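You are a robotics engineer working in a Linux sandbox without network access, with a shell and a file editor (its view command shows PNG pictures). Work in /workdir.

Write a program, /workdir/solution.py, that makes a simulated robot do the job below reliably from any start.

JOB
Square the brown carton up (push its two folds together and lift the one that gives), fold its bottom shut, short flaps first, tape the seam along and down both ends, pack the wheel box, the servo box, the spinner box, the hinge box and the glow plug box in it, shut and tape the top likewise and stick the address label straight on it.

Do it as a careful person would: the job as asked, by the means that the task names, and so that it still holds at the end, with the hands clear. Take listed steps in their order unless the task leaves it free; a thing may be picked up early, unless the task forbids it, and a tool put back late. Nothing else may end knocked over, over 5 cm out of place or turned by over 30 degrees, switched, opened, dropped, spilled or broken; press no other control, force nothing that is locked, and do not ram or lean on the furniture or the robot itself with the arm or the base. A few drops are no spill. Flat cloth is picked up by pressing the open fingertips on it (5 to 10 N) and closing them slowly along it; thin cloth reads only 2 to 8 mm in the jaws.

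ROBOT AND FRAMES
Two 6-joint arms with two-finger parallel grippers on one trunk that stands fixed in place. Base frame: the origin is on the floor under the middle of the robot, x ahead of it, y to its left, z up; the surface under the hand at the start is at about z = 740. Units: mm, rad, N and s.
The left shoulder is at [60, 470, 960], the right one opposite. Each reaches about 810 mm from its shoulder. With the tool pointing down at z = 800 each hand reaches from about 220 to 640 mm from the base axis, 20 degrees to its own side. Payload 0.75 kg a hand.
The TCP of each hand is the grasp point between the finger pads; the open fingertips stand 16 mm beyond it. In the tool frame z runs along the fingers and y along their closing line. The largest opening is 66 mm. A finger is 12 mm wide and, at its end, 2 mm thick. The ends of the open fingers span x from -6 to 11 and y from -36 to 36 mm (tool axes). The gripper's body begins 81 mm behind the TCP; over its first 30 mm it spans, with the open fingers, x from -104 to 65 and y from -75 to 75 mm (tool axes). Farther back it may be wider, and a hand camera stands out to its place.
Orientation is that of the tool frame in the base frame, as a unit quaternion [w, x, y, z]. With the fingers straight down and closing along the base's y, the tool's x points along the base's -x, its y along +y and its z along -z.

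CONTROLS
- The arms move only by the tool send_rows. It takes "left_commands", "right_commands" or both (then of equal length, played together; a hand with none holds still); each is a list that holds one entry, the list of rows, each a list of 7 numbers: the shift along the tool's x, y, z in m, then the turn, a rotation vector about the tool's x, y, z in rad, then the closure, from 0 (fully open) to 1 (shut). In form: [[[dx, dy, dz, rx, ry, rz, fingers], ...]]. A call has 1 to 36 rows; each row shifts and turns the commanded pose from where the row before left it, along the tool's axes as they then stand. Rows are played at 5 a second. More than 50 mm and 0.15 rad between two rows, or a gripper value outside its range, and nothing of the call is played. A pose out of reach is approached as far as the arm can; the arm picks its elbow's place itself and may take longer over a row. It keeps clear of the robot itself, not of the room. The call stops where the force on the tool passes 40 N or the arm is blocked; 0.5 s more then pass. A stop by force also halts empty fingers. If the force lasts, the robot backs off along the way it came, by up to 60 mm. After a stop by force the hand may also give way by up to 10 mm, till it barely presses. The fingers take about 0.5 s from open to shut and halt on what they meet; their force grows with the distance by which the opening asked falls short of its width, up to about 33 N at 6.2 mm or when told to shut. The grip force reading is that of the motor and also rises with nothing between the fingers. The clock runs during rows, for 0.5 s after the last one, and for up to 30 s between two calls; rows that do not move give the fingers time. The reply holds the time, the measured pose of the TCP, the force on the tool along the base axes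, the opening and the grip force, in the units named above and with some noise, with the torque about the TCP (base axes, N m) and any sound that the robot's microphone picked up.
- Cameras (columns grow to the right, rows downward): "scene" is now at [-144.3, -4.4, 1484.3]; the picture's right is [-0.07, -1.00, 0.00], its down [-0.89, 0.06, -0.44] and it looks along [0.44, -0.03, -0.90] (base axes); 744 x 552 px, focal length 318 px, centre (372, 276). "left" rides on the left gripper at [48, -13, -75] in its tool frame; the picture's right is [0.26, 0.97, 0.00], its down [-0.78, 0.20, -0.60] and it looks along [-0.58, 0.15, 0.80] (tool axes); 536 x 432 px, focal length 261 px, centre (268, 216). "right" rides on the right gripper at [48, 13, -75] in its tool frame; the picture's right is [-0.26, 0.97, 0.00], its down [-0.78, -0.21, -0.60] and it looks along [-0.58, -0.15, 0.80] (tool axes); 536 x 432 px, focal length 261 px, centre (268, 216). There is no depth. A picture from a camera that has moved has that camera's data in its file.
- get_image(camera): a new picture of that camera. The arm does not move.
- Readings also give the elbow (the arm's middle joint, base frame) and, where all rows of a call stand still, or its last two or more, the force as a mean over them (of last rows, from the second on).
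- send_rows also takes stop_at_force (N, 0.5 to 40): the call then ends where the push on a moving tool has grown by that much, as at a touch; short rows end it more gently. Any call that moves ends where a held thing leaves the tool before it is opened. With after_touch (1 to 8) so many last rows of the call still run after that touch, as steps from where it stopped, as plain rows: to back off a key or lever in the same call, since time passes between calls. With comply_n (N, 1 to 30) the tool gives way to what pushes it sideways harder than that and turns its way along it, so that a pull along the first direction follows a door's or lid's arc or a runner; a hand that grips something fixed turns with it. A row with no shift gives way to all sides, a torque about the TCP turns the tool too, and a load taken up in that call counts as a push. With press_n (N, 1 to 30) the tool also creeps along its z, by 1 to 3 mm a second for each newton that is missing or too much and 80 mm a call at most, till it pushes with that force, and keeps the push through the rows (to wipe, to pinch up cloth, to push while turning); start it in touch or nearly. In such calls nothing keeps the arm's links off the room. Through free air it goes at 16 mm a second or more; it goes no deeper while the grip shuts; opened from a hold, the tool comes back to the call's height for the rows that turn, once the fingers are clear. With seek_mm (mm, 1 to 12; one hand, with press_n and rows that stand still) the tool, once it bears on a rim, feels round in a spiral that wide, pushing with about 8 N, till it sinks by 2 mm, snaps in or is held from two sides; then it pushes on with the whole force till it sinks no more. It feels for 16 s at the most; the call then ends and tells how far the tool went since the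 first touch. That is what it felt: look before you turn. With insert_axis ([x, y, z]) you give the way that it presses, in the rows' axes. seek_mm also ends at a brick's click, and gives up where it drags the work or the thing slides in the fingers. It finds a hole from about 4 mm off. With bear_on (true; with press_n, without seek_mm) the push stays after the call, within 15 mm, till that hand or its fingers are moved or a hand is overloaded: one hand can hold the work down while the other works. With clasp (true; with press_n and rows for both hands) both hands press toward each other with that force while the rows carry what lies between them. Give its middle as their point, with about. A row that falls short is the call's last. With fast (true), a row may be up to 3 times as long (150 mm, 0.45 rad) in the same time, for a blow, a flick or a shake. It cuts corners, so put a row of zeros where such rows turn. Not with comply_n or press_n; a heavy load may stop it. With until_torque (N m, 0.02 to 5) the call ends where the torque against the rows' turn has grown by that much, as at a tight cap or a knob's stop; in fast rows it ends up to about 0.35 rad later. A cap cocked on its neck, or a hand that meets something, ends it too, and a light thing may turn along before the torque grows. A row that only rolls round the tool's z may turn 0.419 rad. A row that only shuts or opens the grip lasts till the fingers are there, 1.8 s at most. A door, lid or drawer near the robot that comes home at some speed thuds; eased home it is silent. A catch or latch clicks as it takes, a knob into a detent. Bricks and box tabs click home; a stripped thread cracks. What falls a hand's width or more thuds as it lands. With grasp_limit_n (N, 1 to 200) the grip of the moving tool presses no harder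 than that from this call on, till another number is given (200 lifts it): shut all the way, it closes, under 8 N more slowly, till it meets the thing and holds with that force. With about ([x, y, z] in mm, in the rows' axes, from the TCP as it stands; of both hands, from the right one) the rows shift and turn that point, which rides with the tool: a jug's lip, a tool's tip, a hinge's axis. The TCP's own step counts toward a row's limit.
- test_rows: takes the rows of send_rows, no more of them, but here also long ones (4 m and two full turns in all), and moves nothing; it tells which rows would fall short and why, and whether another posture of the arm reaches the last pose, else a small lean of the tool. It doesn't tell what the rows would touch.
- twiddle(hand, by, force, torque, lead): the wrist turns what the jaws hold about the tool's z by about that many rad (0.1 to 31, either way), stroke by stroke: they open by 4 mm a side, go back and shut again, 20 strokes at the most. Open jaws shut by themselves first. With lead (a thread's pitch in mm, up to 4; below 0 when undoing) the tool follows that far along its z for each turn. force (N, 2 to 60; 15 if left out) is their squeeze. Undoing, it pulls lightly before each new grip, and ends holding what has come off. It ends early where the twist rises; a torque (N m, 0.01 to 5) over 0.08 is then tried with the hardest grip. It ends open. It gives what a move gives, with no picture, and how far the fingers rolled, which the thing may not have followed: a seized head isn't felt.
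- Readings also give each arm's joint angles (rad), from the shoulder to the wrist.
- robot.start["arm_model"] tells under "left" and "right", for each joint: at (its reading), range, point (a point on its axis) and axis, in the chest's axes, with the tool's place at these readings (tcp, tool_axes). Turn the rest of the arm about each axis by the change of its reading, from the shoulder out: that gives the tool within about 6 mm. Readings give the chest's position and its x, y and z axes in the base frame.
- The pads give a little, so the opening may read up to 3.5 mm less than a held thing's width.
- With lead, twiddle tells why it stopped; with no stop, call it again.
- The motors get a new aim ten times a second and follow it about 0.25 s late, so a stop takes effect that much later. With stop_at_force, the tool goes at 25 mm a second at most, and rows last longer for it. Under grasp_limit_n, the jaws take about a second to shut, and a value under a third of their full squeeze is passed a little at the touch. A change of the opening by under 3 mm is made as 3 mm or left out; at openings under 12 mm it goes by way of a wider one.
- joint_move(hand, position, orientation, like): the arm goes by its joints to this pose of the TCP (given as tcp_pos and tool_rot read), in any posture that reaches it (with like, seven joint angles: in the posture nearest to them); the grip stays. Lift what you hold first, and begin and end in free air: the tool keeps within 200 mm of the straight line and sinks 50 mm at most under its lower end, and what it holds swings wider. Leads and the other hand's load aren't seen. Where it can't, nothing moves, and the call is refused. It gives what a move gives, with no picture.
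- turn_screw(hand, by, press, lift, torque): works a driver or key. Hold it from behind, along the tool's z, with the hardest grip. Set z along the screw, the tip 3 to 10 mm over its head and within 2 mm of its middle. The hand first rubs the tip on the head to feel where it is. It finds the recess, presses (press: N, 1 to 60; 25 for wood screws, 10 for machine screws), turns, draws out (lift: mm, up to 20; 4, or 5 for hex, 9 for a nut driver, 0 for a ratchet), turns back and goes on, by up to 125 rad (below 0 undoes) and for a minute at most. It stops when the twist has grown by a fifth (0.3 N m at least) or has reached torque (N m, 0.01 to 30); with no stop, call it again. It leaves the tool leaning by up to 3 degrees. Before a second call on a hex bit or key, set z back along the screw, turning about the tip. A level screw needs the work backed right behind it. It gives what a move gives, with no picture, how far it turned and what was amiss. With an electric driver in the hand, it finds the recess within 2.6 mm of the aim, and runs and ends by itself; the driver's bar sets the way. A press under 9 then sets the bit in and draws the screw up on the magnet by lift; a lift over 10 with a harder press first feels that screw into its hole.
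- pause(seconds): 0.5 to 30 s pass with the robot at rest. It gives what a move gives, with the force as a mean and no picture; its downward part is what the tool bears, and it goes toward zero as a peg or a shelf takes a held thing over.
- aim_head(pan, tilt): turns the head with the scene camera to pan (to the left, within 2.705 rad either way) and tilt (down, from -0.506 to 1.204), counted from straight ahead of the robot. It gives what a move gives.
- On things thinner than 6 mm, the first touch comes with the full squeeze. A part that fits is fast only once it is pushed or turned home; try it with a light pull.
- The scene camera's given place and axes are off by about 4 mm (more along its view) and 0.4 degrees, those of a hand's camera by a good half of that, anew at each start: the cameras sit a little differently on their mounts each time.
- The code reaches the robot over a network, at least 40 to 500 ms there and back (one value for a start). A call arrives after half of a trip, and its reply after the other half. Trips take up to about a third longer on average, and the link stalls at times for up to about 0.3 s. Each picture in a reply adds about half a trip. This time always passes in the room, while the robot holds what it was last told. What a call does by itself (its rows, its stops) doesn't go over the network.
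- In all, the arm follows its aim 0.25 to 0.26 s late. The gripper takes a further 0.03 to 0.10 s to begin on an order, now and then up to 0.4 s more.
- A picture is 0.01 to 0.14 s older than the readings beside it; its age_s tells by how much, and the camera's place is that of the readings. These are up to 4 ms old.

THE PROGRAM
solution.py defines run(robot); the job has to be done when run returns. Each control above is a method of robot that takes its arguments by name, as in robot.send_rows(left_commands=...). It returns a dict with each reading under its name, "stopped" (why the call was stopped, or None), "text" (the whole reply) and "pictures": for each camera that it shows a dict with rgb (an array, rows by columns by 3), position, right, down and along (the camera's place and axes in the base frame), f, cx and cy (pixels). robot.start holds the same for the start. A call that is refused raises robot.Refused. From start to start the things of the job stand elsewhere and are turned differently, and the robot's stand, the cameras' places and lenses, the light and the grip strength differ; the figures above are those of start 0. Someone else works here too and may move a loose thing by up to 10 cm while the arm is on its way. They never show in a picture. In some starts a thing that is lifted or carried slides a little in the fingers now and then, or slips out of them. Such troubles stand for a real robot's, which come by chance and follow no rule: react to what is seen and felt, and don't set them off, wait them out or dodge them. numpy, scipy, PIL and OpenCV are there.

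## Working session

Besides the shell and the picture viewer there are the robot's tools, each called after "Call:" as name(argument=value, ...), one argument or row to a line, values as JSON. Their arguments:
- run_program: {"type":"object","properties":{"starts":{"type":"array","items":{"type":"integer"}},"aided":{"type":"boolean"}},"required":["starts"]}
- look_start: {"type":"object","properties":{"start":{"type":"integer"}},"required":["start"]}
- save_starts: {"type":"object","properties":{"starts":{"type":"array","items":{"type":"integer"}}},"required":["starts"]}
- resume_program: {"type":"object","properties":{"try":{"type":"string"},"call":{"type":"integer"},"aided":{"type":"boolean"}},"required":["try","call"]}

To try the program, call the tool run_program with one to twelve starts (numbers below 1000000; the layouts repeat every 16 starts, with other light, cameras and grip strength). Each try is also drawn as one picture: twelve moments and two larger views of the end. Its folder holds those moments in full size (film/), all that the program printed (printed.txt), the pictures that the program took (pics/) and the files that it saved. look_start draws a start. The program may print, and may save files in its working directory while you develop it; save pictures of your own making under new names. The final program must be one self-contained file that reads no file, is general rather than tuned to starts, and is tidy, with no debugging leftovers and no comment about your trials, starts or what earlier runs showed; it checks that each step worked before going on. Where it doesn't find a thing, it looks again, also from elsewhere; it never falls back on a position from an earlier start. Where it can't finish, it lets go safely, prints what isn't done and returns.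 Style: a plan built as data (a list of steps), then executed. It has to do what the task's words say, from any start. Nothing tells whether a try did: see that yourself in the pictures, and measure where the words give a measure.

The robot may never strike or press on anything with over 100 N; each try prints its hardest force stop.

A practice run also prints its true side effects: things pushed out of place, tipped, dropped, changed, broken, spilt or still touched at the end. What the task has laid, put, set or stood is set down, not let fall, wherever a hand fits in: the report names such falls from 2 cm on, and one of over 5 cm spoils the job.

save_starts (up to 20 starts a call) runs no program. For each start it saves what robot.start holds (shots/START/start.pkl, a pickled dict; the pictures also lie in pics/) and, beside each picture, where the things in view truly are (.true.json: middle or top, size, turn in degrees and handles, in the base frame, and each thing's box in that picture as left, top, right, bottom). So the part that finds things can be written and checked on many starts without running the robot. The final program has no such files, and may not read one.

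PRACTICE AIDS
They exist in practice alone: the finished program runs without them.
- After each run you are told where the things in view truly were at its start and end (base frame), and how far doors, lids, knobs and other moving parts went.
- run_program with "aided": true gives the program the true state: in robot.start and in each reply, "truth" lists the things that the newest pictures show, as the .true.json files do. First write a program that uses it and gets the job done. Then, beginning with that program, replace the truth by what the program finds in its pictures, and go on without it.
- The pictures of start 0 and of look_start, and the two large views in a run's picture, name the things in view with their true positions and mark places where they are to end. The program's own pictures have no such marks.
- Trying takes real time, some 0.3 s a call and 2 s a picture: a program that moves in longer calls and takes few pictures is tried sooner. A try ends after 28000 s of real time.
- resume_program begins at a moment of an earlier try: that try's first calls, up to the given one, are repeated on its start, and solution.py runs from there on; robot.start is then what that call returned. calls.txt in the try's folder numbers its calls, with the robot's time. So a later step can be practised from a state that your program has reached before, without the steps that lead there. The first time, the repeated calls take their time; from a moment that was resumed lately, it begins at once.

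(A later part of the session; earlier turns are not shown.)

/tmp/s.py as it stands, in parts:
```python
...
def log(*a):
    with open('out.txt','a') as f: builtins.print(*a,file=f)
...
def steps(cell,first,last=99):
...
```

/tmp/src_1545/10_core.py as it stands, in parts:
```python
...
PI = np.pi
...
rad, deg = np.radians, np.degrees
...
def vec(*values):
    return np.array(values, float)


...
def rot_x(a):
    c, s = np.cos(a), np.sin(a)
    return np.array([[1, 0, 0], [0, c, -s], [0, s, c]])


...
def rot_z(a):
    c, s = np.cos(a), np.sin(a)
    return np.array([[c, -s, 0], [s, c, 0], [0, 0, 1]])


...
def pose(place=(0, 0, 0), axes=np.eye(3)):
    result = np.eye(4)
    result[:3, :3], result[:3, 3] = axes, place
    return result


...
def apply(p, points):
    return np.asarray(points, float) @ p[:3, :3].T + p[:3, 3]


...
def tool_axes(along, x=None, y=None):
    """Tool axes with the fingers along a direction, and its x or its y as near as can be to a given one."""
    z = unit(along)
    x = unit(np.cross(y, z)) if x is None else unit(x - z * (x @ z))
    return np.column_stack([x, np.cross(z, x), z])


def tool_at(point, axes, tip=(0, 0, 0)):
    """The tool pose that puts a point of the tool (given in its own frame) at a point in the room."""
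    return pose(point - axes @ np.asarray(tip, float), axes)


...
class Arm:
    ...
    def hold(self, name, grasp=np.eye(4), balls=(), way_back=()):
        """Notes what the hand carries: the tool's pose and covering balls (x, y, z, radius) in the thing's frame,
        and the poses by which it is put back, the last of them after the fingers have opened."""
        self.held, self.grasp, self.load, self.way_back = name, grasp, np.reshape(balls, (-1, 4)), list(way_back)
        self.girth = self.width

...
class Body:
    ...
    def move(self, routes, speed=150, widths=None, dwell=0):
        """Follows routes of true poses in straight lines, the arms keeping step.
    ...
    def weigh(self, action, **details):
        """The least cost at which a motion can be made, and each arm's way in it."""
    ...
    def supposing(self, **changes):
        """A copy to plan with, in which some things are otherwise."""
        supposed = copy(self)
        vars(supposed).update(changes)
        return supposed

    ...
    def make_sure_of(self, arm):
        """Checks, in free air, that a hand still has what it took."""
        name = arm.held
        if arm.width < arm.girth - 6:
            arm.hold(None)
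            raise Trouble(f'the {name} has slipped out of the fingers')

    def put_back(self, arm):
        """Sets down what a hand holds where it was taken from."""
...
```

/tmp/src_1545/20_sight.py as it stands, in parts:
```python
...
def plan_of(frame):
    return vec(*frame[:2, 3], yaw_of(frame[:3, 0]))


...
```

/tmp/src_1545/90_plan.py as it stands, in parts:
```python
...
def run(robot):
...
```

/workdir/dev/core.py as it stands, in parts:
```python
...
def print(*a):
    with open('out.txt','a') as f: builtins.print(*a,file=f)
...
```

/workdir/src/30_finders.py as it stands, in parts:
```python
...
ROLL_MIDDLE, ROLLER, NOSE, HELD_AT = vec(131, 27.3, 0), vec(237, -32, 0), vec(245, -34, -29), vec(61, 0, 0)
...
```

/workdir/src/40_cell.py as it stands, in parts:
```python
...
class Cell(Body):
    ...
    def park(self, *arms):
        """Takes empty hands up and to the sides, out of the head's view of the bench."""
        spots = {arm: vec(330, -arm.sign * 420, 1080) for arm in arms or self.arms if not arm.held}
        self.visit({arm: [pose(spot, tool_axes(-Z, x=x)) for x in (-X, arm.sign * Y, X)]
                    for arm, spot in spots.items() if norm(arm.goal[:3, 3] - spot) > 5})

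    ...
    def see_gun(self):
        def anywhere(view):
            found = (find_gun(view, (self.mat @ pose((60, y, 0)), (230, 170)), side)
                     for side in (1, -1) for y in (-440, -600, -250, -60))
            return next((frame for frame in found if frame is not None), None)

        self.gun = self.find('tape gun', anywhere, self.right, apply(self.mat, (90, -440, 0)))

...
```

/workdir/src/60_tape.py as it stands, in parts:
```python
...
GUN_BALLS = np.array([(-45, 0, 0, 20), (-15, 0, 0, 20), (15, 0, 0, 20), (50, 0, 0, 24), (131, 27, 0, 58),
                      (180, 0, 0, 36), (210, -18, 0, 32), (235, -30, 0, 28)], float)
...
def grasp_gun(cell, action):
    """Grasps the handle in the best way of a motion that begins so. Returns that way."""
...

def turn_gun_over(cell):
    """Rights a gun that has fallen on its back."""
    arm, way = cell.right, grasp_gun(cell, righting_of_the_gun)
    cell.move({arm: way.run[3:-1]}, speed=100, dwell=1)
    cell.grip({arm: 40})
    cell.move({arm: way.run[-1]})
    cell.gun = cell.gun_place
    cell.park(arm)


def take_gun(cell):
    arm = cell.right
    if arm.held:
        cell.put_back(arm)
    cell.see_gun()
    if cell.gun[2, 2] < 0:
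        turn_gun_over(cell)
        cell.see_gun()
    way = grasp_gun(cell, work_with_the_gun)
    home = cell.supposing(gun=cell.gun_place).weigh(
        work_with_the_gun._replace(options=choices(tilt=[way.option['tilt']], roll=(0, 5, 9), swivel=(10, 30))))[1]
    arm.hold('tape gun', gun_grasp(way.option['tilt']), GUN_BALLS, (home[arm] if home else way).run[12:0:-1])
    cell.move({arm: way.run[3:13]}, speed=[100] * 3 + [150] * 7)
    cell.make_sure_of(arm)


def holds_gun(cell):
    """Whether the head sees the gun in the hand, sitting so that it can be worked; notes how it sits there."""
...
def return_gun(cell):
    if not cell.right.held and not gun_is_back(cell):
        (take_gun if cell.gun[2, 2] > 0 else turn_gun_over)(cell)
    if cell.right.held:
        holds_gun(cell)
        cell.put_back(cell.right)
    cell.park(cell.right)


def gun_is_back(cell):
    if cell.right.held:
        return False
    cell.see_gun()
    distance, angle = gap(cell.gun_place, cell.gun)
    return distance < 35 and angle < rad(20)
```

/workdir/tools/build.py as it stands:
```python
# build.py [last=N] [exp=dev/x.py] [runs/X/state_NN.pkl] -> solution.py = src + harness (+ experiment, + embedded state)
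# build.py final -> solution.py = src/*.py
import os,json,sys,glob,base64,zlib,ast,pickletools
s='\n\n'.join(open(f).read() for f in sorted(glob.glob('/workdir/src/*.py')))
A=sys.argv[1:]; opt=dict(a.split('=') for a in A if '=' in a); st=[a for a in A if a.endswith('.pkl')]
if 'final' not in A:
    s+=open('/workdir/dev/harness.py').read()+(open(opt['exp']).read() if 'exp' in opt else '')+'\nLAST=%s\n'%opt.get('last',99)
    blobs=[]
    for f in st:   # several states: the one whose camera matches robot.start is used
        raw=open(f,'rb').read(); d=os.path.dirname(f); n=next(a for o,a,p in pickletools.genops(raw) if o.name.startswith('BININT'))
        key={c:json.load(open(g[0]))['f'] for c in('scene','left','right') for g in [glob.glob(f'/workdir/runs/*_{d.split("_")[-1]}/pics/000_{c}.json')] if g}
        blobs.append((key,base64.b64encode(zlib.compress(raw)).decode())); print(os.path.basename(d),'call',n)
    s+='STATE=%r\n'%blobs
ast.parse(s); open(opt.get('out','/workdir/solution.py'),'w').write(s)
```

```bash
cd /workdir; python3 - <<'E'
s=open('src/60_tape.py').read()
a=s.index("def turn_gun_over"); b=s.index("def take_gun")
s=s[:a]+'''def right_gun(cell):
    """Brings the gun back to its place from wherever it has fallen, and the right way up."""
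    arm, way = cell.right, grasp_gun(cell, righting_of_the_gun)
    arm.hold('tape gun', pose(axes=tool_axes(X, y=Y)), GUN_BALLS, way.run[8:])
    cell.move({arm: way.run[3:9]}, speed=100)
    cell.make_sure_of(arm)
    cell.put_back(arm)
    cell.gun = cell.gun_place
    cell.park(arm)


'''+s[b:]
s=s.replace('''    if cell.gun[2, 2] < 0:
        turn_gun_over(cell)
''','''    if cell.gun[2, 2] < 0 or not cell.weigh(work_with_the_gun)[1]:
        right_gun(cell)
''')
s=s.replace('''    if not cell.right.held and not gun_is_back(cell):
        (take_gun if cell.gun[2, 2] > 0 else turn_gun_over)(cell)
    if cell.right.held:
        holds_gun(cell)
        cell.put_back(cell.right)
''','''    if cell.right.held:
        holds_gun(cell)
        cell.put_back(cell.right)
    elif not gun_is_back(cell):
        right_gun(cell)
''')
open('src/60_tape.py','w').write(s)
E
for r in runs/126_start*; do echo $r $(grep -A3 "== 9 " $r/out.txt | grep -o "w2[0-9.]* g[0-9]*" | head -1) $(grep "== 10 " $r/out.txt | grep -o "call [0-9]*"); done
cat > dev/x32.py <<'E'
def scramble(cell,x,y,yaw,flip):
    global righting_of_the_gun
    home,real=cell.gun_place,righting_of_the_gun
    cell.see_gun()
    cell.gun_place=tool_at(apply(home,ROLL_MIDDLE)+vec(x,y,0),rot_z(rad(yaw)),ROLL_MIDDLE)
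    if flip:
        def flipped(c,arm,**o): return real.make(c.supposing(gun=c.gun@pose(axes=rot_x(PI))),arm,**o)
        righting_of_the_gun=real._replace(make=flipped)
    try: right_gun(cell)
    except Trouble: pass
    cell.gun_place,righting_of_the_gun=home,real
def experiment(cell,number):
    for case in ((-70,30,-60,0),(-70,30,70,1),(-60,20,-50,1),(-90,40,110,0)):
        log('#### scramble',case); scramble(cell,*case)
        log('#### back',gun_is_back(cell),plan_of(cell.gun)[:2],deg(plan_of(cell.gun)[2]),cell.gun[2])
        steps(cell,9,10)
        log('#### now',plan_of(cell.gun)[:2],deg(plan_of(cell.gun)[2]),cell.gun[2],'home',plan_of(cell.gun_place)[:2],deg(plan_of(cell.gun_place)[2]))
E
```

```text
runs/126_start167 w21.7 g33 call 131
runs/126_start168 w21.9 g32 call 162
runs/126_start169 w22.4 g22 call 152
runs/126_start170 w21.7 g28 call 191
runs/126_start171 w21.8 g33 call 226
runs/126_start172 w21.7 g33 call 160
runs/126_start173 w21.9 g24 call 131
runs/126_start174 w21.9 g25 call 135
runs/126_start176 w22.0 g29 call 180
runs/126_start177 w21.8 g25 call 143
runs/126_start181 w21.9 g26 call 157
runs/126_start182 w22.0 g21 call 192
```

```bash
cd /workdir; python3 tools/build.py last=11 exp=dev/x32.py runs/126_start169/state_10.pkl
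```

```text
126_start169 call 152
```

Call:
resume_program(
  try="126_start169",
  call=152,
)

```text
start 169: the program ran to its end; ended at 602 s after 125 calls; force stops 0; side effects: none; picture: runs/129_start169/film.png
truly, at the start (base frame, mm): brown carton middle [376.0, 44.0, 742.0], turned -91.0 degrees; wheel box middle [358.0, 232.0, 753.0], turned -45.0 degrees; brown carton inside top [331.0, 45.0, 818.0], turned -91.0 degrees; servo box middle [308.0, 387.0, 755.0], turned 1.0 degrees; spinner box middle [460.0, 314.0, 760.0], turned 55.0 degrees; hinge box middle [395.0, 455.0, 750.0], turned 179.0 degrees; glow plug box middle [613.0, 401.0, 751.0], turned 18.0 degrees; address label middle [553.0, -310.0, 815.0], turned -89.0 degrees; brown carton front bottom flap middle [287.0, 46.0, 742.0], turned to 0.0 degrees (shut 90.0, open 0.0); brown carton left bottom flap middle [292.0, 81.0, 748.0], turned to 0.0 degrees (shut 90.0, open 0.0); brown carton back bottom flap middle [284.0, -104.0, 751.0], turned to 0.0 degrees (shut 90.0, open 0.0); brown carton left wall middle [377.0, 79.0, 748.0], turned to 2.0 degrees (shut 90.0, open 0.0); brown carton back wall middle [373.0, -106.0, 751.0], turned to 178.0 degrees (shut 90.0, open 0.0); brown carton left top flap middle [461.0, 77.0, 748.0], turned to 0.0 degrees (shut 90.0, open 0.0); brown carton front top flap middle [465.0, 42.0, 742.0], turned to 0.0 degrees (shut 90.0, open 0.0); brown carton back top flap middle [461.0, -108.0, 751.0], turned to 0.0 degrees (shut 90.0, open 0.0)
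truly, at the end (base frame, mm): brown carton middle [337.0, -152.0, 866.0], turned -37.0 degrees; wheel box middle [553.0, 273.0, 753.0], turned -30.0 degrees; brown carton inside top [383.0, -91.0, 911.0], turned -37.0 degrees; servo box middle [308.0, 387.0, 755.0], turned 1.0 degrees; spinner box middle [460.0, 314.0, 760.0], turned 55.0 degrees; hinge box middle [395.0, 455.0, 750.0], turned 179.0 degrees; glow plug box middle [613.0, 401.0, 751.0], turned 18.0 degrees; address label middle [553.0, -310.0, 815.0], turned -89.0 degrees; brown carton front bottom flap middle [360.0, -122.0, 917.0], turned to 90.3 degrees (shut 90.0, open 0.0); brown carton right bottom flap middle [445.0, -136.0, 912.0], turned to 92.0 degrees (shut 90.0, open 0.0); brown carton right wall middle [475.0, -160.0, 866.0], turned to 88.0 degrees (shut 90.0, open 0.0); blue tape gun middle [483.0, -510.0, 769.0], turned 13.0 degrees; brown carton back bottom flap middle [411.0, -63.0, 917.0], turned to 90.4 degrees (shut 90.0, open 0.0); brown carton left bottom flap middle [326.0, -49.0, 913.0], turned to 91.0 degrees (shut 90.0, open 0.0); brown carton front top flap middle [338.0, -151.0, 778.0], turned to 1.6 degrees (shut 90.0, open 0.0); label feeder middle [579.0, -310.0, 777.0], turned -89.0 degrees
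truly, parts that move: brown carton front bottom flap turns from 90 (shut) to 0 (open) degrees: 0 at the start, -1.4 to 90.4 on the way, 90.3 at the end; brown carton left bottom flap turns from 90 (shut) to 0 (open) degrees: 0 at the start, 0 to 152.7 on the way, 91 at the end; brown carton back bottom flap turns from 90 (shut) to 0 (open) degrees: 0 at the start, -1.8 to 90.4 on the way, 90.4 at the end; brown carton left wall turns from 90 (shut) to 0 (open) degrees: 2 at the start, 2 to 134.2 on the way, 88 at the end; brown carton back wall turns from 90 (shut) to 0 (open) degrees: 178 at the start, 45.8 to 178 on the way, 92 at the end; brown carton left top flap turns from 90 (shut) to 0 (open) degrees: 0 at the start, 0 to 0 on the way, 0 at the end; brown carton front top flap turns from 90 (shut) to 0 (open) degrees: 0 at the start, -2.3 to 1.9 on the way, 1.6 at the end; brown carton back top flap turns from 90 (shut) to 0 (open) degrees: 0 at the start, 0 to 7.3 on the way, 1.5 at the end
```

```bash
cd /workdir; grep -n "####\|TROUBLE\|TEXT\|way \|GAVE\|CHECK\|Trace" runs/129_start169/out.txt | cut -c1-190; grep -o "F\[[^]]*\]" runs/129_start169/out.txt | tr -d 'F[]' | awk '{n=sqrt($1*$1+$2*$2+$3*$3); if(n>m)m=n} END{print m}'
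```

```text
1:#### scramble (-70, 30, -60, 0)
3:   way righting_of_the_gun r {'tilt': 0, 'facing': -1, 'direction': 1, 'skew': 0} cost 5.6 slack 0.44 q5 0.59 q3 1.22 {}
12:     TEXT 162 ['stopped in row 8 (right hand): the held thing left the tool; the commanded pose is now the measured one']
13:  TROUBLE a move was cut short: stopped in row 8 (right hand): the held thing left the tool; the commanded pose is now the measured one
16:#### back False [ 393.3 -589.7] 22.199610210875537 [  0.   0.   1. 769.]
19:   way righting_of_the_gun r {'tilt': 0, 'facing': -1, 'direction': 1, 'skew': 0} cost 5.3 slack 0.35 q5 0.45 q3 0.95 {}
36:#### now [ 396.3 -550.4] 13.133964348307485 [  0.   0.   1. 769.] home [ 384.7 -545.6] 13.965763259231545
37:#### scramble (-70, 30, 70, 1)
39:   way flipped r {'tilt': 0, 'facing': 1, 'direction': -1, 'skew': 0} cost 6.5 slack 0.28 q5 0.66 q3 1.16 {}
55:#### back False [ 410.7 -598.3] 66.43514523517617 [  0.   0.  -1. 765.]
58:   way righting_of_the_gun r {'tilt': 0, 'facing': -1, 'direction': 1, 'skew': 0} cost 7.5 slack 0.24 q5 0.45 q3 0.95 {}
74:#### now [ 395.1 -549.5] 14.186820056262187 [  0.   0.   1. 769.] home [ 384.7 -545.6] 13.965763259231545
75:#### scramble (-60, 20, -50, 1)
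77:   way flipped r {'tilt': 0, 'facing': 1, 'direction': -1, 'skew': 0} cost 6.5 slack 0.29 q5 0.56 q3 1.17 {}
92:#### back False [ 348.3 -385.4] -49.46674452292171 [  0.   0.  -1. 765.]
95:   way righting_of_the_gun r {'tilt': 0, 'facing': 1, 'direction': 1, 'skew': 0} cost 5.9 slack 0.35 q5 0.45 q3 0.95 {}
114:#### now [ 380.8 -552.6] 14.444512599788645 [  0.   0.   1. 769.] home [ 384.7 -545.6] 13.965763259231545
115:#### scramble (-90, 40, 110, 0)
117:   way righting_of_the_gun r {'tilt': 0, 'facing': 1, 'direction': 1, 'skew': -12} cost 6.5 slack 0.31 q5 0.63 q3 1.21 {}
133:#### back False [ 488.4 -557. ] 96.98599493326947 [  0.   0.   1. 769.]
136:   way righting_of_the_gun r {'tilt': 0, 'facing': 1, 'direction': 1, 'skew': 0} cost 5.3 slack 0.24 q5 0.45 q3 0.95 {}
153:#### now [ 396.  -546.9] 12.867394598935926 [  0.   0.   1. 769.] home [ 384.7 -545.6] 13.965763259231545
23.3452
```

```bash
cd /workdir; grep -n "find_gun\|see_gun" tools/dry.py; awk 'length>120{print FILENAME": "FNR}' src/*.py; mkdir -p /tmp/src_1620 && cp src/* /tmp/src_1620/; time tools/dryall 2>&1 | tail -20 | cut -c1-200
```

```text
27:Cell.see_box=Cell.see_gun=Cell.see_label=lambda *a:None; Cell.box_in=lambda s,v,n,r:s.boxes[n]
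28:G["shows_tape"]=lambda *a,**k:True; G["holds_gun"]=lambda *a:True; G["find_gun"]=G["find_label"]=lambda *a:None
3 way push_on_the_folds r {facing: 1, skew: -15, offset: -34} cost 10.5 slack 0.52 q5 0.73 q3 1.83 {label: -2}
15 way grasp_of_a_box l {quarter: 0} cost 9.4 slack 0.31 q5 1.24 q3 0.97 {carton: -10}
25 way work_with_the_label r {side: 1, facing: 1, tilt: 28, swerve: -15} cost 12.7 slack 0.08 q5 0.39 q3 0.99 {}
 sim 694s cpu 17s
##### 11 mat (415, -85) gun [ 362. -543. 0.1]
25 way work_with_the_label r {side: 1, facing: 1, tilt: 28, swerve: -15} cost 9.5 slack 0.18 q5 0.44 q3 1.34 {}
 sim 666s cpu 16s
##### 12 mat (515, -85) gun [ 466. -527. 0.]
16 way carrying_aside l {quarter: 3, pitch: 48, skew: 0, side: 0, spot: ([566., 355., -2.])} cost 11.4 slack 0.22 q5 0.33 q3 1.19 {}
25 way work_with_the_label r {side: 1, facing: 1, tilt: 28, swerve: -15} cost 13.5 slack 0.08 q5 0.32 q3 0.99 {}
 sim 696s cpu 16s
##### 13 mat (415, -85) gun [ 362. -543. 0.1]
25 way work_with_the_label r {side: 1, facing: 1, tilt: 28, swerve: -15} cost 9.5 slack 0.18 q5 0.44 q3 1.34 {}
 sim 650s cpu 15s
##### 14 mat (515, -35) gun [ 468. -486. 0.1]
25 way work_with_the_label r {side: 1, facing: 1, tilt: 28, swerve: -15} cost 13.6 slack 0.08 q5 0.32 q3 0.99 {}
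 sim 664s cpu 16s
##### 15 mat (465, 15) gun [ 412. -443. 0.1]
25 way work_with_the_label r {side: 1, facing: 1, tilt: 28, swerve: -15} cost 9.6 slack 0.18 q5 0.37 q3 1.34 {}
 sim 652s cpu 15s
real	2m25.938s
user	4m46.000s
sys	0m0.648s
```

```bash
cd /workdir; cat tools/dryall; grep -l "righting\|GAVE\|Traceback" /tmp/dry* 2>/dev/null; grep -c "TROUBLE" /tmp/dry* 2>/dev/null; python3 tools/build.py final; wc solution.py; grep -n "log(\|print(\|open(\|pickle\|truth\|trial\|layout\|TODO" solution.py; python3 -m pyflakes solution.py 2>&1 | head; sed -n 1,30p solution.py
```

```text
#!/bin/bash
cd /workdir/tools; (python3 dry.py 0 1 2 3 4 5 6 7 > /tmp/a.txt 2>&1 &  python3 dry.py 8 9 10 11 12 13 14 15 > /tmp/b.txt 2>&1; wait); cat /tmp/a.txt /tmp/b.txt | grep -v 'joint_move\|deepest\|close\|touch\|excess\|shut\|work_with_the_gun' | sed 's/  */ /g; s/, name: .*} cost/} cost/' | cut -c1-190
/tmp/dry_10269.py
/tmp/dry_10270.py
/tmp/dry_11054.py
/tmp/dry_11055.py
/tmp/dry_11086.py
/tmp/dry_11087.py
/tmp/dry_11314.py
/tmp/dry_11336.py
/tmp/dry_11548.py
/tmp/dry_11568.py
/tmp/dry_11589.py
/tmp/dry_11599.py
/tmp/dry_11600.py
/tmp/dry_11851.py
/tmp/dry_11852.py
/tmp/dry_11982.py
/tmp/dry_12128.py
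/tmp/dry_12147.py
/tmp/dry_12899.py
/tmp/dry_13033.py
/tmp/dry_13077.py
/tmp/dry_13098.py
/tmp/dry_13124.py
/tmp/dry_13147.py
/tmp/dry_13218.py
/tmp/dry_13365.py
/tmp/dry_13505.py
/tmp/dry_13526.py
/tmp/dry_13527.py
/tmp/dry_14501.py
/tmp/dry_14523.py
/tmp/dry_15450.py
/tmp/dry_15469.py
/tmp/dry_15488.py
/tmp/dry_15508.py
/tmp/dry_15509.py
/tmp/dry_15532.py
/tmp/dry_15556.py
/tmp/dry_15557.py
/tmp/dry_15651.py
/tmp/dry_15652.py
/tmp/dry_15744.py
/tmp/dry_15818.py
/tmp/dry_15898.py
/tmp/dry_15920.py
/tmp/dry_15929.py
/tmp/dry_16794.py
/tmp/dry_16795.py
/tmp/dry_16977.py
/tmp/dry_17017.py
/tmp/dry_17018.py
/tmp/dry_17718.py
/tmp/dry_17741.py
/tmp/dry_17872.py
/tmp/dry_18062.py
/tmp/dry_18267.py
/tmp/dry_18268.py
/tmp/dry_18328.py
/tmp/dry_18329.py
/tmp/dry_19969.py
/tmp/dry_20043.py
/tmp/dry_20250.py
/tmp/dry_20251.py
/tmp/dry_21436.py
/tmp/dry_21439.py
/tmp/dry_21463.py
/tmp/dry_21466.py
/tmp/dry_21507.py
/tmp/dry_21508.py
/tmp/dry_21608.py
/tmp/dry_22194.py
/tmp/dry_22195.py
/tmp/dry_22227.py
/tmp/dry_22228.py
/tmp/dry_23277.py
/tmp/dry_23278.py
/tmp/dry_23415.py
/tmp/dry_24732.py
/tmp/dry_24756.py
/tmp/dry_24779.py
/tmp/dry_24942.py
/tmp/dry_24943.py
/tmp/dry_24969.py
/tmp/dry_25000.py
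/tmp/dry_25024.py
/tmp/dry_26447.py
/tmp/dry_26448.py
/tmp/dry_27198.py
/tmp/dry_27330.py
/tmp/dry_27370.py
/tmp/dry_27389.py
/tmp/dry_27450.py
/tmp/dry_27513.py
/tmp/dry_27514.py
/tmp/dry_27541.py
/tmp/dry_27542.py
/tmp/dry_27549.py
/tmp/dry_27569.py
/tmp/dry_27886.py
/tmp/dry_27887.py
/tmp/dry_8480.py
/tmp/dry_8596.py
/tmp/dry_8615.py
/tmp/dry_8654.py
/tmp/dry_8673.py
/tmp/dry_8693.py
/tmp/dry_8738.py
/tmp/dry_8739.py
/tmp/dry_8790.py
/tmp/dry_8791.py
/tmp/dry_8838.py
/tmp/dry_8839.py
/tmp/dry_8867.py
/tmp/dry_8868.py
/tmp/dry_9854.py
/tmp/dry_9855.py
/tmp/dry_9884.py
/tmp/dry_9911.py
/tmp/dry_9912.py
/tmp/dry_10269.py:1
/tmp/dry_10270.py:1
/tmp/dry_11054.py:1
/tmp/dry_11055.py:1
/tmp/dry_11086.py:1
/tmp/dry_11087.py:1
/tmp/dry_11314.py:1
/tmp/dry_11336.py:1
/tmp/dry_11548.py:1
/tmp/dry_11568.py:1
/tmp/dry_11589.py:1
/tmp/dry_11599.py:1
/tmp/dry_11600.py:1
/tmp/dry_11851.py:1
/tmp/dry_11852.py:1
/tmp/dry_11982.py:1
/tmp/dry_12128.py:1
/tmp/dry_12147.py:1
/tmp/dry_12899.py:1
/tmp/dry_13033.py:1
/tmp/dry_13077.py:1
/tmp/dry_13098.py:1
/tmp/dry_13124.py:1
/tmp/dry_13147.py:1
/tmp/dry_13218.py:1
/tmp/dry_13365.py:1
/tmp/dry_13505.py:1
/tmp/dry_13526.py:1
/tmp/dry_13527.py:1
/tmp/dry_14501.py:1
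/tmp/dry_14523.py:1
/tmp/dry_15450.py:1
/tmp/dry_15469.py:1
/tmp/dry_15488.py:1
/tmp/dry_15508.py:1
/tmp/dry_15509.py:1
/tmp/dry_15532.py:1
/tmp/dry_15556.py:1
/tmp/dry_15557.py:1
/tmp/dry_15651.py:1
/tmp/dry_15652.py:1
/tmp/dry_15744.py:1
/tmp/dry_15818.py:1
/tmp/dry_15898.py:1
/tmp/dry_15920.py:1
/tmp/dry_15929.py:1
/tmp/dry_16794.py:1
/tmp/dry_16795.py:1
/tmp/dry_16977.py:1
/tmp/dry_17017.py:1
/tmp/dry_17018.py:1
/tmp/dry_17718.py:1
/tmp/dry_17741.py:1
/tmp/dry_17872.py:1
/tmp/dry_18062.py:1
/tmp/dry_18267.py:1
/tmp/dry_18268.py:1
/tmp/dry_18328.py:1
/tmp/dry_18329.py:1
/tmp/dry_19969.py:1
/tmp/dry_20043.py:1
/tmp/dry_20250.py:1
/tmp/dry_20251.py:1
/tmp/dry_21436.py:1
/tmp/dry_21439.py:1
/tmp/dry_21463.py:1
/tmp/dry_21466.py:1
/tmp/dry_21507.py:1
/tmp/dry_21508.py:1
/tmp/dry_21608.py:1
/tmp/dry_22194.py:1
/tmp/dry_22195.py:1
/tmp/dry_22227.py:1
/tmp/dry_22228.py:1
/tmp/dry_23277.py:1
/tmp/dry_23278.py:1
/tmp/dry_23415.py:1
/tmp/dry_24732.py:1
/tmp/dry_24756.py:1
/tmp/dry_24779.py:1
/tmp/dry_24942.py:1
/tmp/dry_24943.py:1
/tmp/dry_24969.py:1
/tmp/dry_25000.py:1
/tmp/dry_25024.py:1
/tmp/dry_26447.py:1
/tmp/dry_26448.py:1
/tmp/dry_27198.py:1
/tmp/dry_27330.py:1
/tmp/dry_27370.py:1
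/tmp/dry_27389.py:1
/tmp/dry_27450.py:1
/tmp/dry_27513.py:1
/tmp/dry_27514.py:1
/tmp/dry_27541.py:1
/tmp/dry_27542.py:1
/tmp/dry_27549.py:1
/tmp/dry_27569.py:1
/tmp/dry_27886.py:1
/tmp/dry_27887.py:1
/tmp/dry_8480.py:1
/tmp/dry_8596.py:1
/tmp/dry_8615.py:1
/tmp/dry_8654.py:1
/tmp/dry_8673.py:1
/tmp/dry_8693.py:1
/tmp/dry_8738.py:1
/tmp/dry_8739.py:1
/tmp/dry_8790.py:1
/tmp/dry_8791.py:1
/tmp/dry_8838.py:1
/tmp/dry_8839.py:1
/tmp/dry_8867.py:1
/tmp/dry_8868.py:1
/tmp/dry_9854.py:1
/tmp/dry_9855.py:1
/tmp/dry_9884.py:1
/tmp/dry_9911.py:1
/tmp/dry_9912.py:1
/tmp/dryall.txt:0
  2476  15194 118582 solution.py
824:        trial = turned(frame, yaw * Z, frame[:3, 3])
825:        weights, normals = outline(view, apply(trial, shape), 70)
826:        points = weights @ apply(trial, shape).reshape(-1, 3)
832:            best = shifted(trial, shifts[scores.argmax()]), scores.max()
866:        def misses(trial):
867:            placed = model(guess + trial * spread)
871:        def softened(trial):
872:            miss, scale = np.concatenate(misses(trial)), max(0.8, reach / 5)
873:            return np.r_[np.sign(miss) * scale * np.sqrt(np.log1p((miss / scale) ** 2)), 1.5 * trial]
2464:            print(f'The {arm.side} hand could not be taken clear: {trouble}.')
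2473:            print(f'Could not {step.name}: {amiss}.')
2475:            print('Not done:', '; '.join(step.name for step in PLAN[number:]))
python3.13: No module named pyflakes
from collections import namedtuple
from copy import copy
from itertools import product

import cv2
import numpy as np
from scipy.optimize import least_squares
from scipy.spatial import cKDTree
from scipy.spatial.transform import Rotation

# Lengths are in mm, angles in rad unless a name or call says degrees. A pose is a 4x4 matrix.

PI = np.pi
X, Y, Z = np.eye(3)
rad, deg = np.radians, np.degrees
norm = np.linalg.norm

BENCH = 740.0


class Trouble(Exception):
    """A step cannot be carried out or has not worked."""


class Refusal(Trouble):
    """The robot has refused a call, and nothing has moved."""


class Mishap(Trouble):
    """A trouble with the hands among the things, so that they have to go back the way they came."""
```

```bash
cd /workdir; rm -f /tmp/dry_*.py; grep -c "righting\|GAVE\|Traceback\|TROUBLE" /tmp/a.txt /tmp/b.txt; grep -c "^ *sim" /tmp/a.txt /tmp/b.txt; python3 - <<'E'
import ast,re
s=open('/workdir/solution.py').read(); t=ast.parse(s)
names=[n.name for n in ast.walk(t) if isinstance(n,(ast.FunctionDef,ast.ClassDef))]
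for n in t.body:
    if isinstance(n,ast.Assign):
        names+=[x.id for tg in n.targets for x in ast.walk(tg) if isinstance(x,ast.Name)]
print('unused',[n for n in set(names) if len(re.findall(r'\b'+n+r'\b',s))<2])
E
```

```text
/tmp/a.txt:0
/tmp/b.txt:0
/tmp/a.txt:8
/tmp/b.txt:8
unused []
```

Call:
run_program(
  starts=[178,179,180,183,186,188,190,191,192,193,197,198],
  aided=false,
)

```text
start 178: the program ran to its end; ended at 790 s after 353 calls; force stops 0; side effects: none; picture: runs/130_start178/film.png
truly, at the start (base frame, mm): brown carton middle [420.0, -10.0, 742.0], turned -90.0 degrees; wheel box middle [407.0, 209.0, 753.0], turned 68.0 degrees; brown carton inside top [375.0, -10.0, 818.0], turned -90.0 degrees; servo box middle [318.0, 365.0, 755.0], turned -176.0 degrees; spinner box middle [278.0, 212.0, 760.0], turned 89.0 degrees; hinge box middle [498.0, 342.0, 750.0], turned -34.0 degrees; glow plug box middle [283.0, 283.0, 751.0], turned 179.0 degrees; address label middle [555.0, -375.0, 815.0], turned -90.0 degrees; brown carton back bottom flap middle [331.0, -160.0, 751.0], turned to 0.0 degrees (shut 90.0, open 0.0); brown carton front bottom flap middle [331.0, -10.0, 742.0], turned to 0.0 degrees (shut 90.0, open 0.0); brown carton left bottom flap middle [335.0, 25.0, 748.0], turned to 0.0 degrees (shut 90.0, open 0.0); brown carton back wall middle [420.0, -160.0, 751.0], turned to 178.0 degrees (shut 90.0, open 0.0); brown carton left wall middle [420.0, 25.0, 748.0], turned to 2.0 degrees (shut 90.0, open 0.0); brown carton back top flap middle [509.0, -160.0, 751.0], turned to 0.0 degrees (shut 90.0, open 0.0); brown carton front top flap middle [509.0, -10.0, 742.0], turned to 0.0 degrees (shut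 90.0, open 0.0); brown carton left top flap middle [505.0, 25.0, 748.0], turned to 0.0 degrees (shut 90.0, open 0.0)
truly, at the end (base frame, mm): glow plug box middle [441.0, -99.0, 758.0], turned 52.0 degrees; address label middle [355.0, -116.0, 845.0], turned 52.0 degrees; blue tape gun middle [456.0, -518.0, 769.0], turned 4.0 degrees; brown carton back top flap middle [354.0, -122.0, 843.0], turned to 90.2 degrees (shut 90.0, open 0.0); brown carton right top flap middle [432.0, -135.0, 836.0], turned to 94.1 degrees (shut 90.0, open 0.0); brown carton back wall middle [330.0, -152.0, 792.0], turned to 92.5 degrees (shut 90.0, open 0.0); label feeder middle [581.0, -375.0, 777.0], turned -90.0 degrees; brown carton right wall middle [463.0, -157.0, 792.0], turned to 87.5 degrees (shut 90.0, open 0.0); brown carton front top flap middle [396.0, -56.0, 843.0], turned to 90.3 degrees (shut 90.0, open 0.0); brown carton left top flap middle [317.0, -43.0, 839.0], turned to 90.5 degrees (shut 90.0, open 0.0)
truly, parts that move: brown carton back bottom flap turns from 90 (shut) to 0 (open) degrees: 0 at the start, -5.1 to 90.5 on the way, 90.1 at the end; brown carton front bottom flap turns from 90 (shut) to 0 (open) degrees: 0 at the start, 0 to 90.5 on the way, 90.1 at the end; brown carton left bottom flap turns from 90 (shut) to 0 (open) degrees: 0 at the start, 0 to 155.5 on the way, 89.9 at the end; brown carton back wall turns from 90 (shut) to 0 (open) degrees: 178 at the start, 48.7 to 178 on the way, 92.5 at the end; brown carton left wall turns from 90 (shut) to 0 (open) degrees: 2 at the start, 2 to 131.3 on the way, 87.5 at the end; brown carton back top flap turns from 90 (shut) to 0 (open) degrees: 0 at the start, -44.5 to 90.4 on the way, 90.2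 at the end; brown carton front top flap turns from 90 (shut) to 0 (open) degrees: 0 at the start, -44.6 to 90.4 on the way, 90.3 at the end; brown carton left top flap turns from 90 (shut) to 0 (open) degrees: 0 at the start, -0.1 to 149.1 on the way, 90.5 at the end

start 179: the program ran to its end; ended at 740 s after 339 calls; force stops 0; side effects: none; picture: runs/130_start179/film.png
truly, at the start (base frame, mm): brown carton middle [470.0, 40.0, 742.0], turned -90.0 degrees; wheel box middle [616.0, 362.0, 753.0], turned 79.0 degrees; brown carton inside top [425.0, 40.0, 818.0], turned -90.0 degrees; servo box middle [493.0, 215.0, 755.0], turned 139.0 degrees; spinner box middle [625.0, 265.0, 760.0], turned 112.0 degrees; hinge box middle [492.0, 381.0, 750.0], turned 158.0 degrees; glow plug box middle [406.0, 411.0, 751.0], turned 104.0 degrees; address label middle [605.0, -325.0, 815.0], turned -90.0 degrees; brown carton back bottom flap middle [381.0, -110.0, 751.0], turned to 0.0 degrees (shut 90.0, open 0.0); brown carton front bottom flap middle [381.0, 40.0, 742.0], turned to 0.0 degrees (shut 90.0, open 0.0); brown carton back wall middle [470.0, -110.0, 751.0], turned to 178.0 degrees (shut 90.0, open 0.0); brown carton left bottom flap middle [385.0, 75.0, 748.0], turned to 0.0 degrees (shut 90.0, open 0.0); brown carton left wall middle [470.0, 75.0, 748.0], turned to 2.0 degrees (shut 90.0, open 0.0); brown carton back top flap middle [559.0, -110.0, 751.0], turned to 0.0 degrees (shut 90.0, open 0.0); brown carton front top flap middle [559.0, 40.0, 742.0], turned to 0.0 degrees (shut 90.0, open 0.0); brown carton left top flap middle [555.0, 75.0, 748.0], turned to 0.0 degrees (shut 90.0, open 0.0)
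truly, at the end (base frame, mm): glow plug box middle [447.0, -94.0, 758.0], turned -130.0 degrees; address label middle [360.0, -113.0, 845.0], turned 54.0 degrees; blue tape gun middle [504.0, -468.0, 769.0], turned 5.0 degrees; brown carton back top flap middle [360.0, -118.0, 843.0], turned to 90.3 degrees (shut 90.0, open 0.0); brown carton right top flap middle [439.0, -131.0, 836.0], turned to 95.1 degrees (shut 90.0, open 0.0); brown carton back wall middle [337.0, -149.0, 792.0], turned to 92.1 degrees (shut 90.0, open 0.0); brown carton right wall middle [470.0, -153.0, 792.0], turned to 87.9 degrees (shut 90.0, open 0.0); label feeder middle [631.0, -325.0, 777.0], turned -90.0 degrees; brown carton front top flap middle [402.0, -53.0, 843.0], turned to 90.3 degrees (shut 90.0, open 0.0)
truly, parts that move: brown carton back bottom flap turns from 90 (shut) to 0 (open) degrees: 0 at the start, -2.8 to 90.4 on the way, 90 at the end; brown carton front bottom flap turns from 90 (shut) to 0 (open) degrees: 0 at the start, -1.4 to 90.4 on the way, 90 at the end; brown carton back wall turns from 90 (shut) to 0 (open) degrees: 178 at the start, 45.9 to 178 on the way, 92.1 at the end; brown carton left bottom flap turns from 90 (shut) to 0 (open) degrees: 0 at the start, 0 to 153.6 on the way, 89.9 at the end; brown carton left wall turns from 90 (shut) to 0 (open) degrees: 2 at the start, 2 to 134.1 on the way, 87.9 at the end; brown carton back top flap turns from 90 (shut) to 0 (open) degrees: 0 at the start, -45.2 to 90.5 on the way, 90.3 at the end; brown carton front top flap turns from 90 (shut) to 0 (open) degrees: 0 at the start, -43.8 to 90.4 on the way, 90.3 at the end; brown carton left top flap turns from 90 (shut) to 0 (open) degrees: 0 at the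 start, -0.2 to 149.2 on the way, 90.6 at the end

start 180: the program ran to its end; ended at 799 s after 374 calls; force stops 0; side effects: none; picture: runs/130_start180/film.png
truly, at the start (base frame, mm): brown carton middle [433.0, -78.0, 742.0], turned -78.0 degrees; wheel box middle [517.0, 237.0, 753.0], turned -26.0 degrees; brown carton inside top [389.0, -87.0, 818.0], turned -78.0 degrees; servo box middle [351.0, 334.0, 755.0], turned -36.0 degrees; spinner box middle [432.0, 138.0, 760.0], turned -70.0 degrees; hinge box middle [639.0, 247.0, 750.0], turned 92.0 degrees; glow plug box middle [549.0, 136.0, 751.0], turned 101.0 degrees; address label middle [528.0, -418.0, 815.0], turned -77.0 degrees; brown carton left bottom flap middle [342.0, -61.0, 748.0], turned to 0.0 degrees (shut 90.0, open 0.0); brown carton front bottom flap middle [346.0, -96.0, 742.0], turned to 0.0 degrees (shut 90.0, open 0.0); brown carton back bottom flap middle [376.0, -243.0, 751.0], turned to 0.0 degrees (shut 90.0, open 0.0); brown carton left wall middle [426.0, -43.0, 748.0], turned to 2.0 degrees (shut 90.0, open 0.0); brown carton back wall middle [463.0, -225.0, 751.0], turned to 178.0 degrees (shut 90.0, open 0.0); brown carton left top flap middle [509.0, -26.0, 748.0], turned to 0.0 degrees (shut 90.0, open 0.0); brown carton front top flap middle [520.0, -60.0, 742.0], turned to 0.0 degrees (shut 90.0, open 0.0); brown carton back top flap middle [550.0, -207.0, 751.0], turned to 0.0 degrees (shut 90.0, open 0.0)
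truly, at the end (base frame, mm): brown carton middle [426.0, -20.0, 792.0], turned -38.0 degrees; glow plug box middle [448.0, -93.0, 758.0], turned -128.0 degrees; address label middle [361.0, -107.0, 845.0], turned 52.0 degrees; label feeder middle [553.0, -413.0, 777.0], turned -77.0 degrees; brown carton back top flap middle [358.0, -114.0, 843.0], turned to 90.2 degrees (shut 90.0, open 0.0); brown carton right top flap middle [437.0, -129.0, 836.0], turned to 94.2 degrees (shut 90.0, open 0.0); brown carton back wall middle [334.0, -144.0, 792.0], turned to 91.9 degrees (shut 90.0, open 0.0); brown carton right wall middle [468.0, -151.0, 792.0], turned to 88.1 degrees (shut 90.0, open 0.0); blue tape gun middle [565.0, -593.0, 769.0], turned 4.0 degrees
truly, parts that move: brown carton left bottom flap turns from 90 (shut) to 0 (open) degrees: 0 at the start, 0 to 155.9 on the way, 90 at the end; brown carton front bottom flap turns from 90 (shut) to 0 (open) degrees: 0 at the start, -0.3 to 90.4 on the way, 90.1 at the end; brown carton back bottom flap turns from 90 (shut) to 0 (open) degrees: 0 at the start, -6 to 90.4 on the way, 90.1 at the end; brown carton left wall turns from 90 (shut) to 0 (open) degrees: 2 at the start, 2 to 133.8 on the way, 88.1 at the end; brown carton back wall turns from 90 (shut) to 0 (open) degrees: 178 at the start, 46.2 to 178 on the way, 91.9 at the end; brown carton left top flap turns from 90 (shut) to 0 (open) degrees: 0 at the start, -1 to 147.7 on the way, 90 at the end; brown carton front top flap turns from 90 (shut) to 0 (open) degrees: 0 at the start, -43.9 to 90.4 on the way, 90.3 at the end; brown carton back top flap turns from 90 (shut) to 0 (open) degrees: 0 at the start, -44.3 to 90.5 on the way, 90.2 at the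 end

start 183: the program ran to its end; ended at 835 s after 342 calls; force stops 0; side effects: none; picture: runs/130_start183/film.png
truly, at the start (base frame, mm): brown carton middle [420.0, 40.0, 742.0], turned -90.0 degrees; wheel box middle [530.0, 240.0, 753.0], turned 9.0 degrees; brown carton inside top [375.0, 40.0, 818.0], turned -90.0 degrees; servo box middle [312.0, 287.0, 755.0], turned -175.0 degrees; spinner box middle [565.0, 348.0, 760.0], turned -172.0 degrees; hinge box middle [464.0, 398.0, 750.0], turned -10.0 degrees; glow plug box middle [349.0, 394.0, 751.0], turned -132.0 degrees; address label middle [555.0, -325.0, 815.0], turned -90.0 degrees; brown carton back bottom flap middle [331.0, -110.0, 751.0], turned to 0.0 degrees (shut 90.0, open 0.0); brown carton front bottom flap middle [331.0, 40.0, 742.0], turned to 0.0 degrees (shut 90.0, open 0.0); brown carton left bottom flap middle [335.0, 75.0, 748.0], turned to 0.0 degrees (shut 90.0, open 0.0); brown carton back wall middle [420.0, -110.0, 751.0], turned to 178.0 degrees (shut 90.0, open 0.0); brown carton left wall middle [420.0, 75.0, 748.0], turned to 2.0 degrees (shut 90.0, open 0.0); brown carton back top flap middle [509.0, -110.0, 751.0], turned to 0.0 degrees (shut 90.0, open 0.0); brown carton front top flap middle [509.0, 40.0, 742.0], turned to 0.0 degrees (shut 90.0, open 0.0); brown carton left top flap middle [505.0, 75.0, 748.0], turned to 0.0 degrees (shut 90.0, open 0.0)
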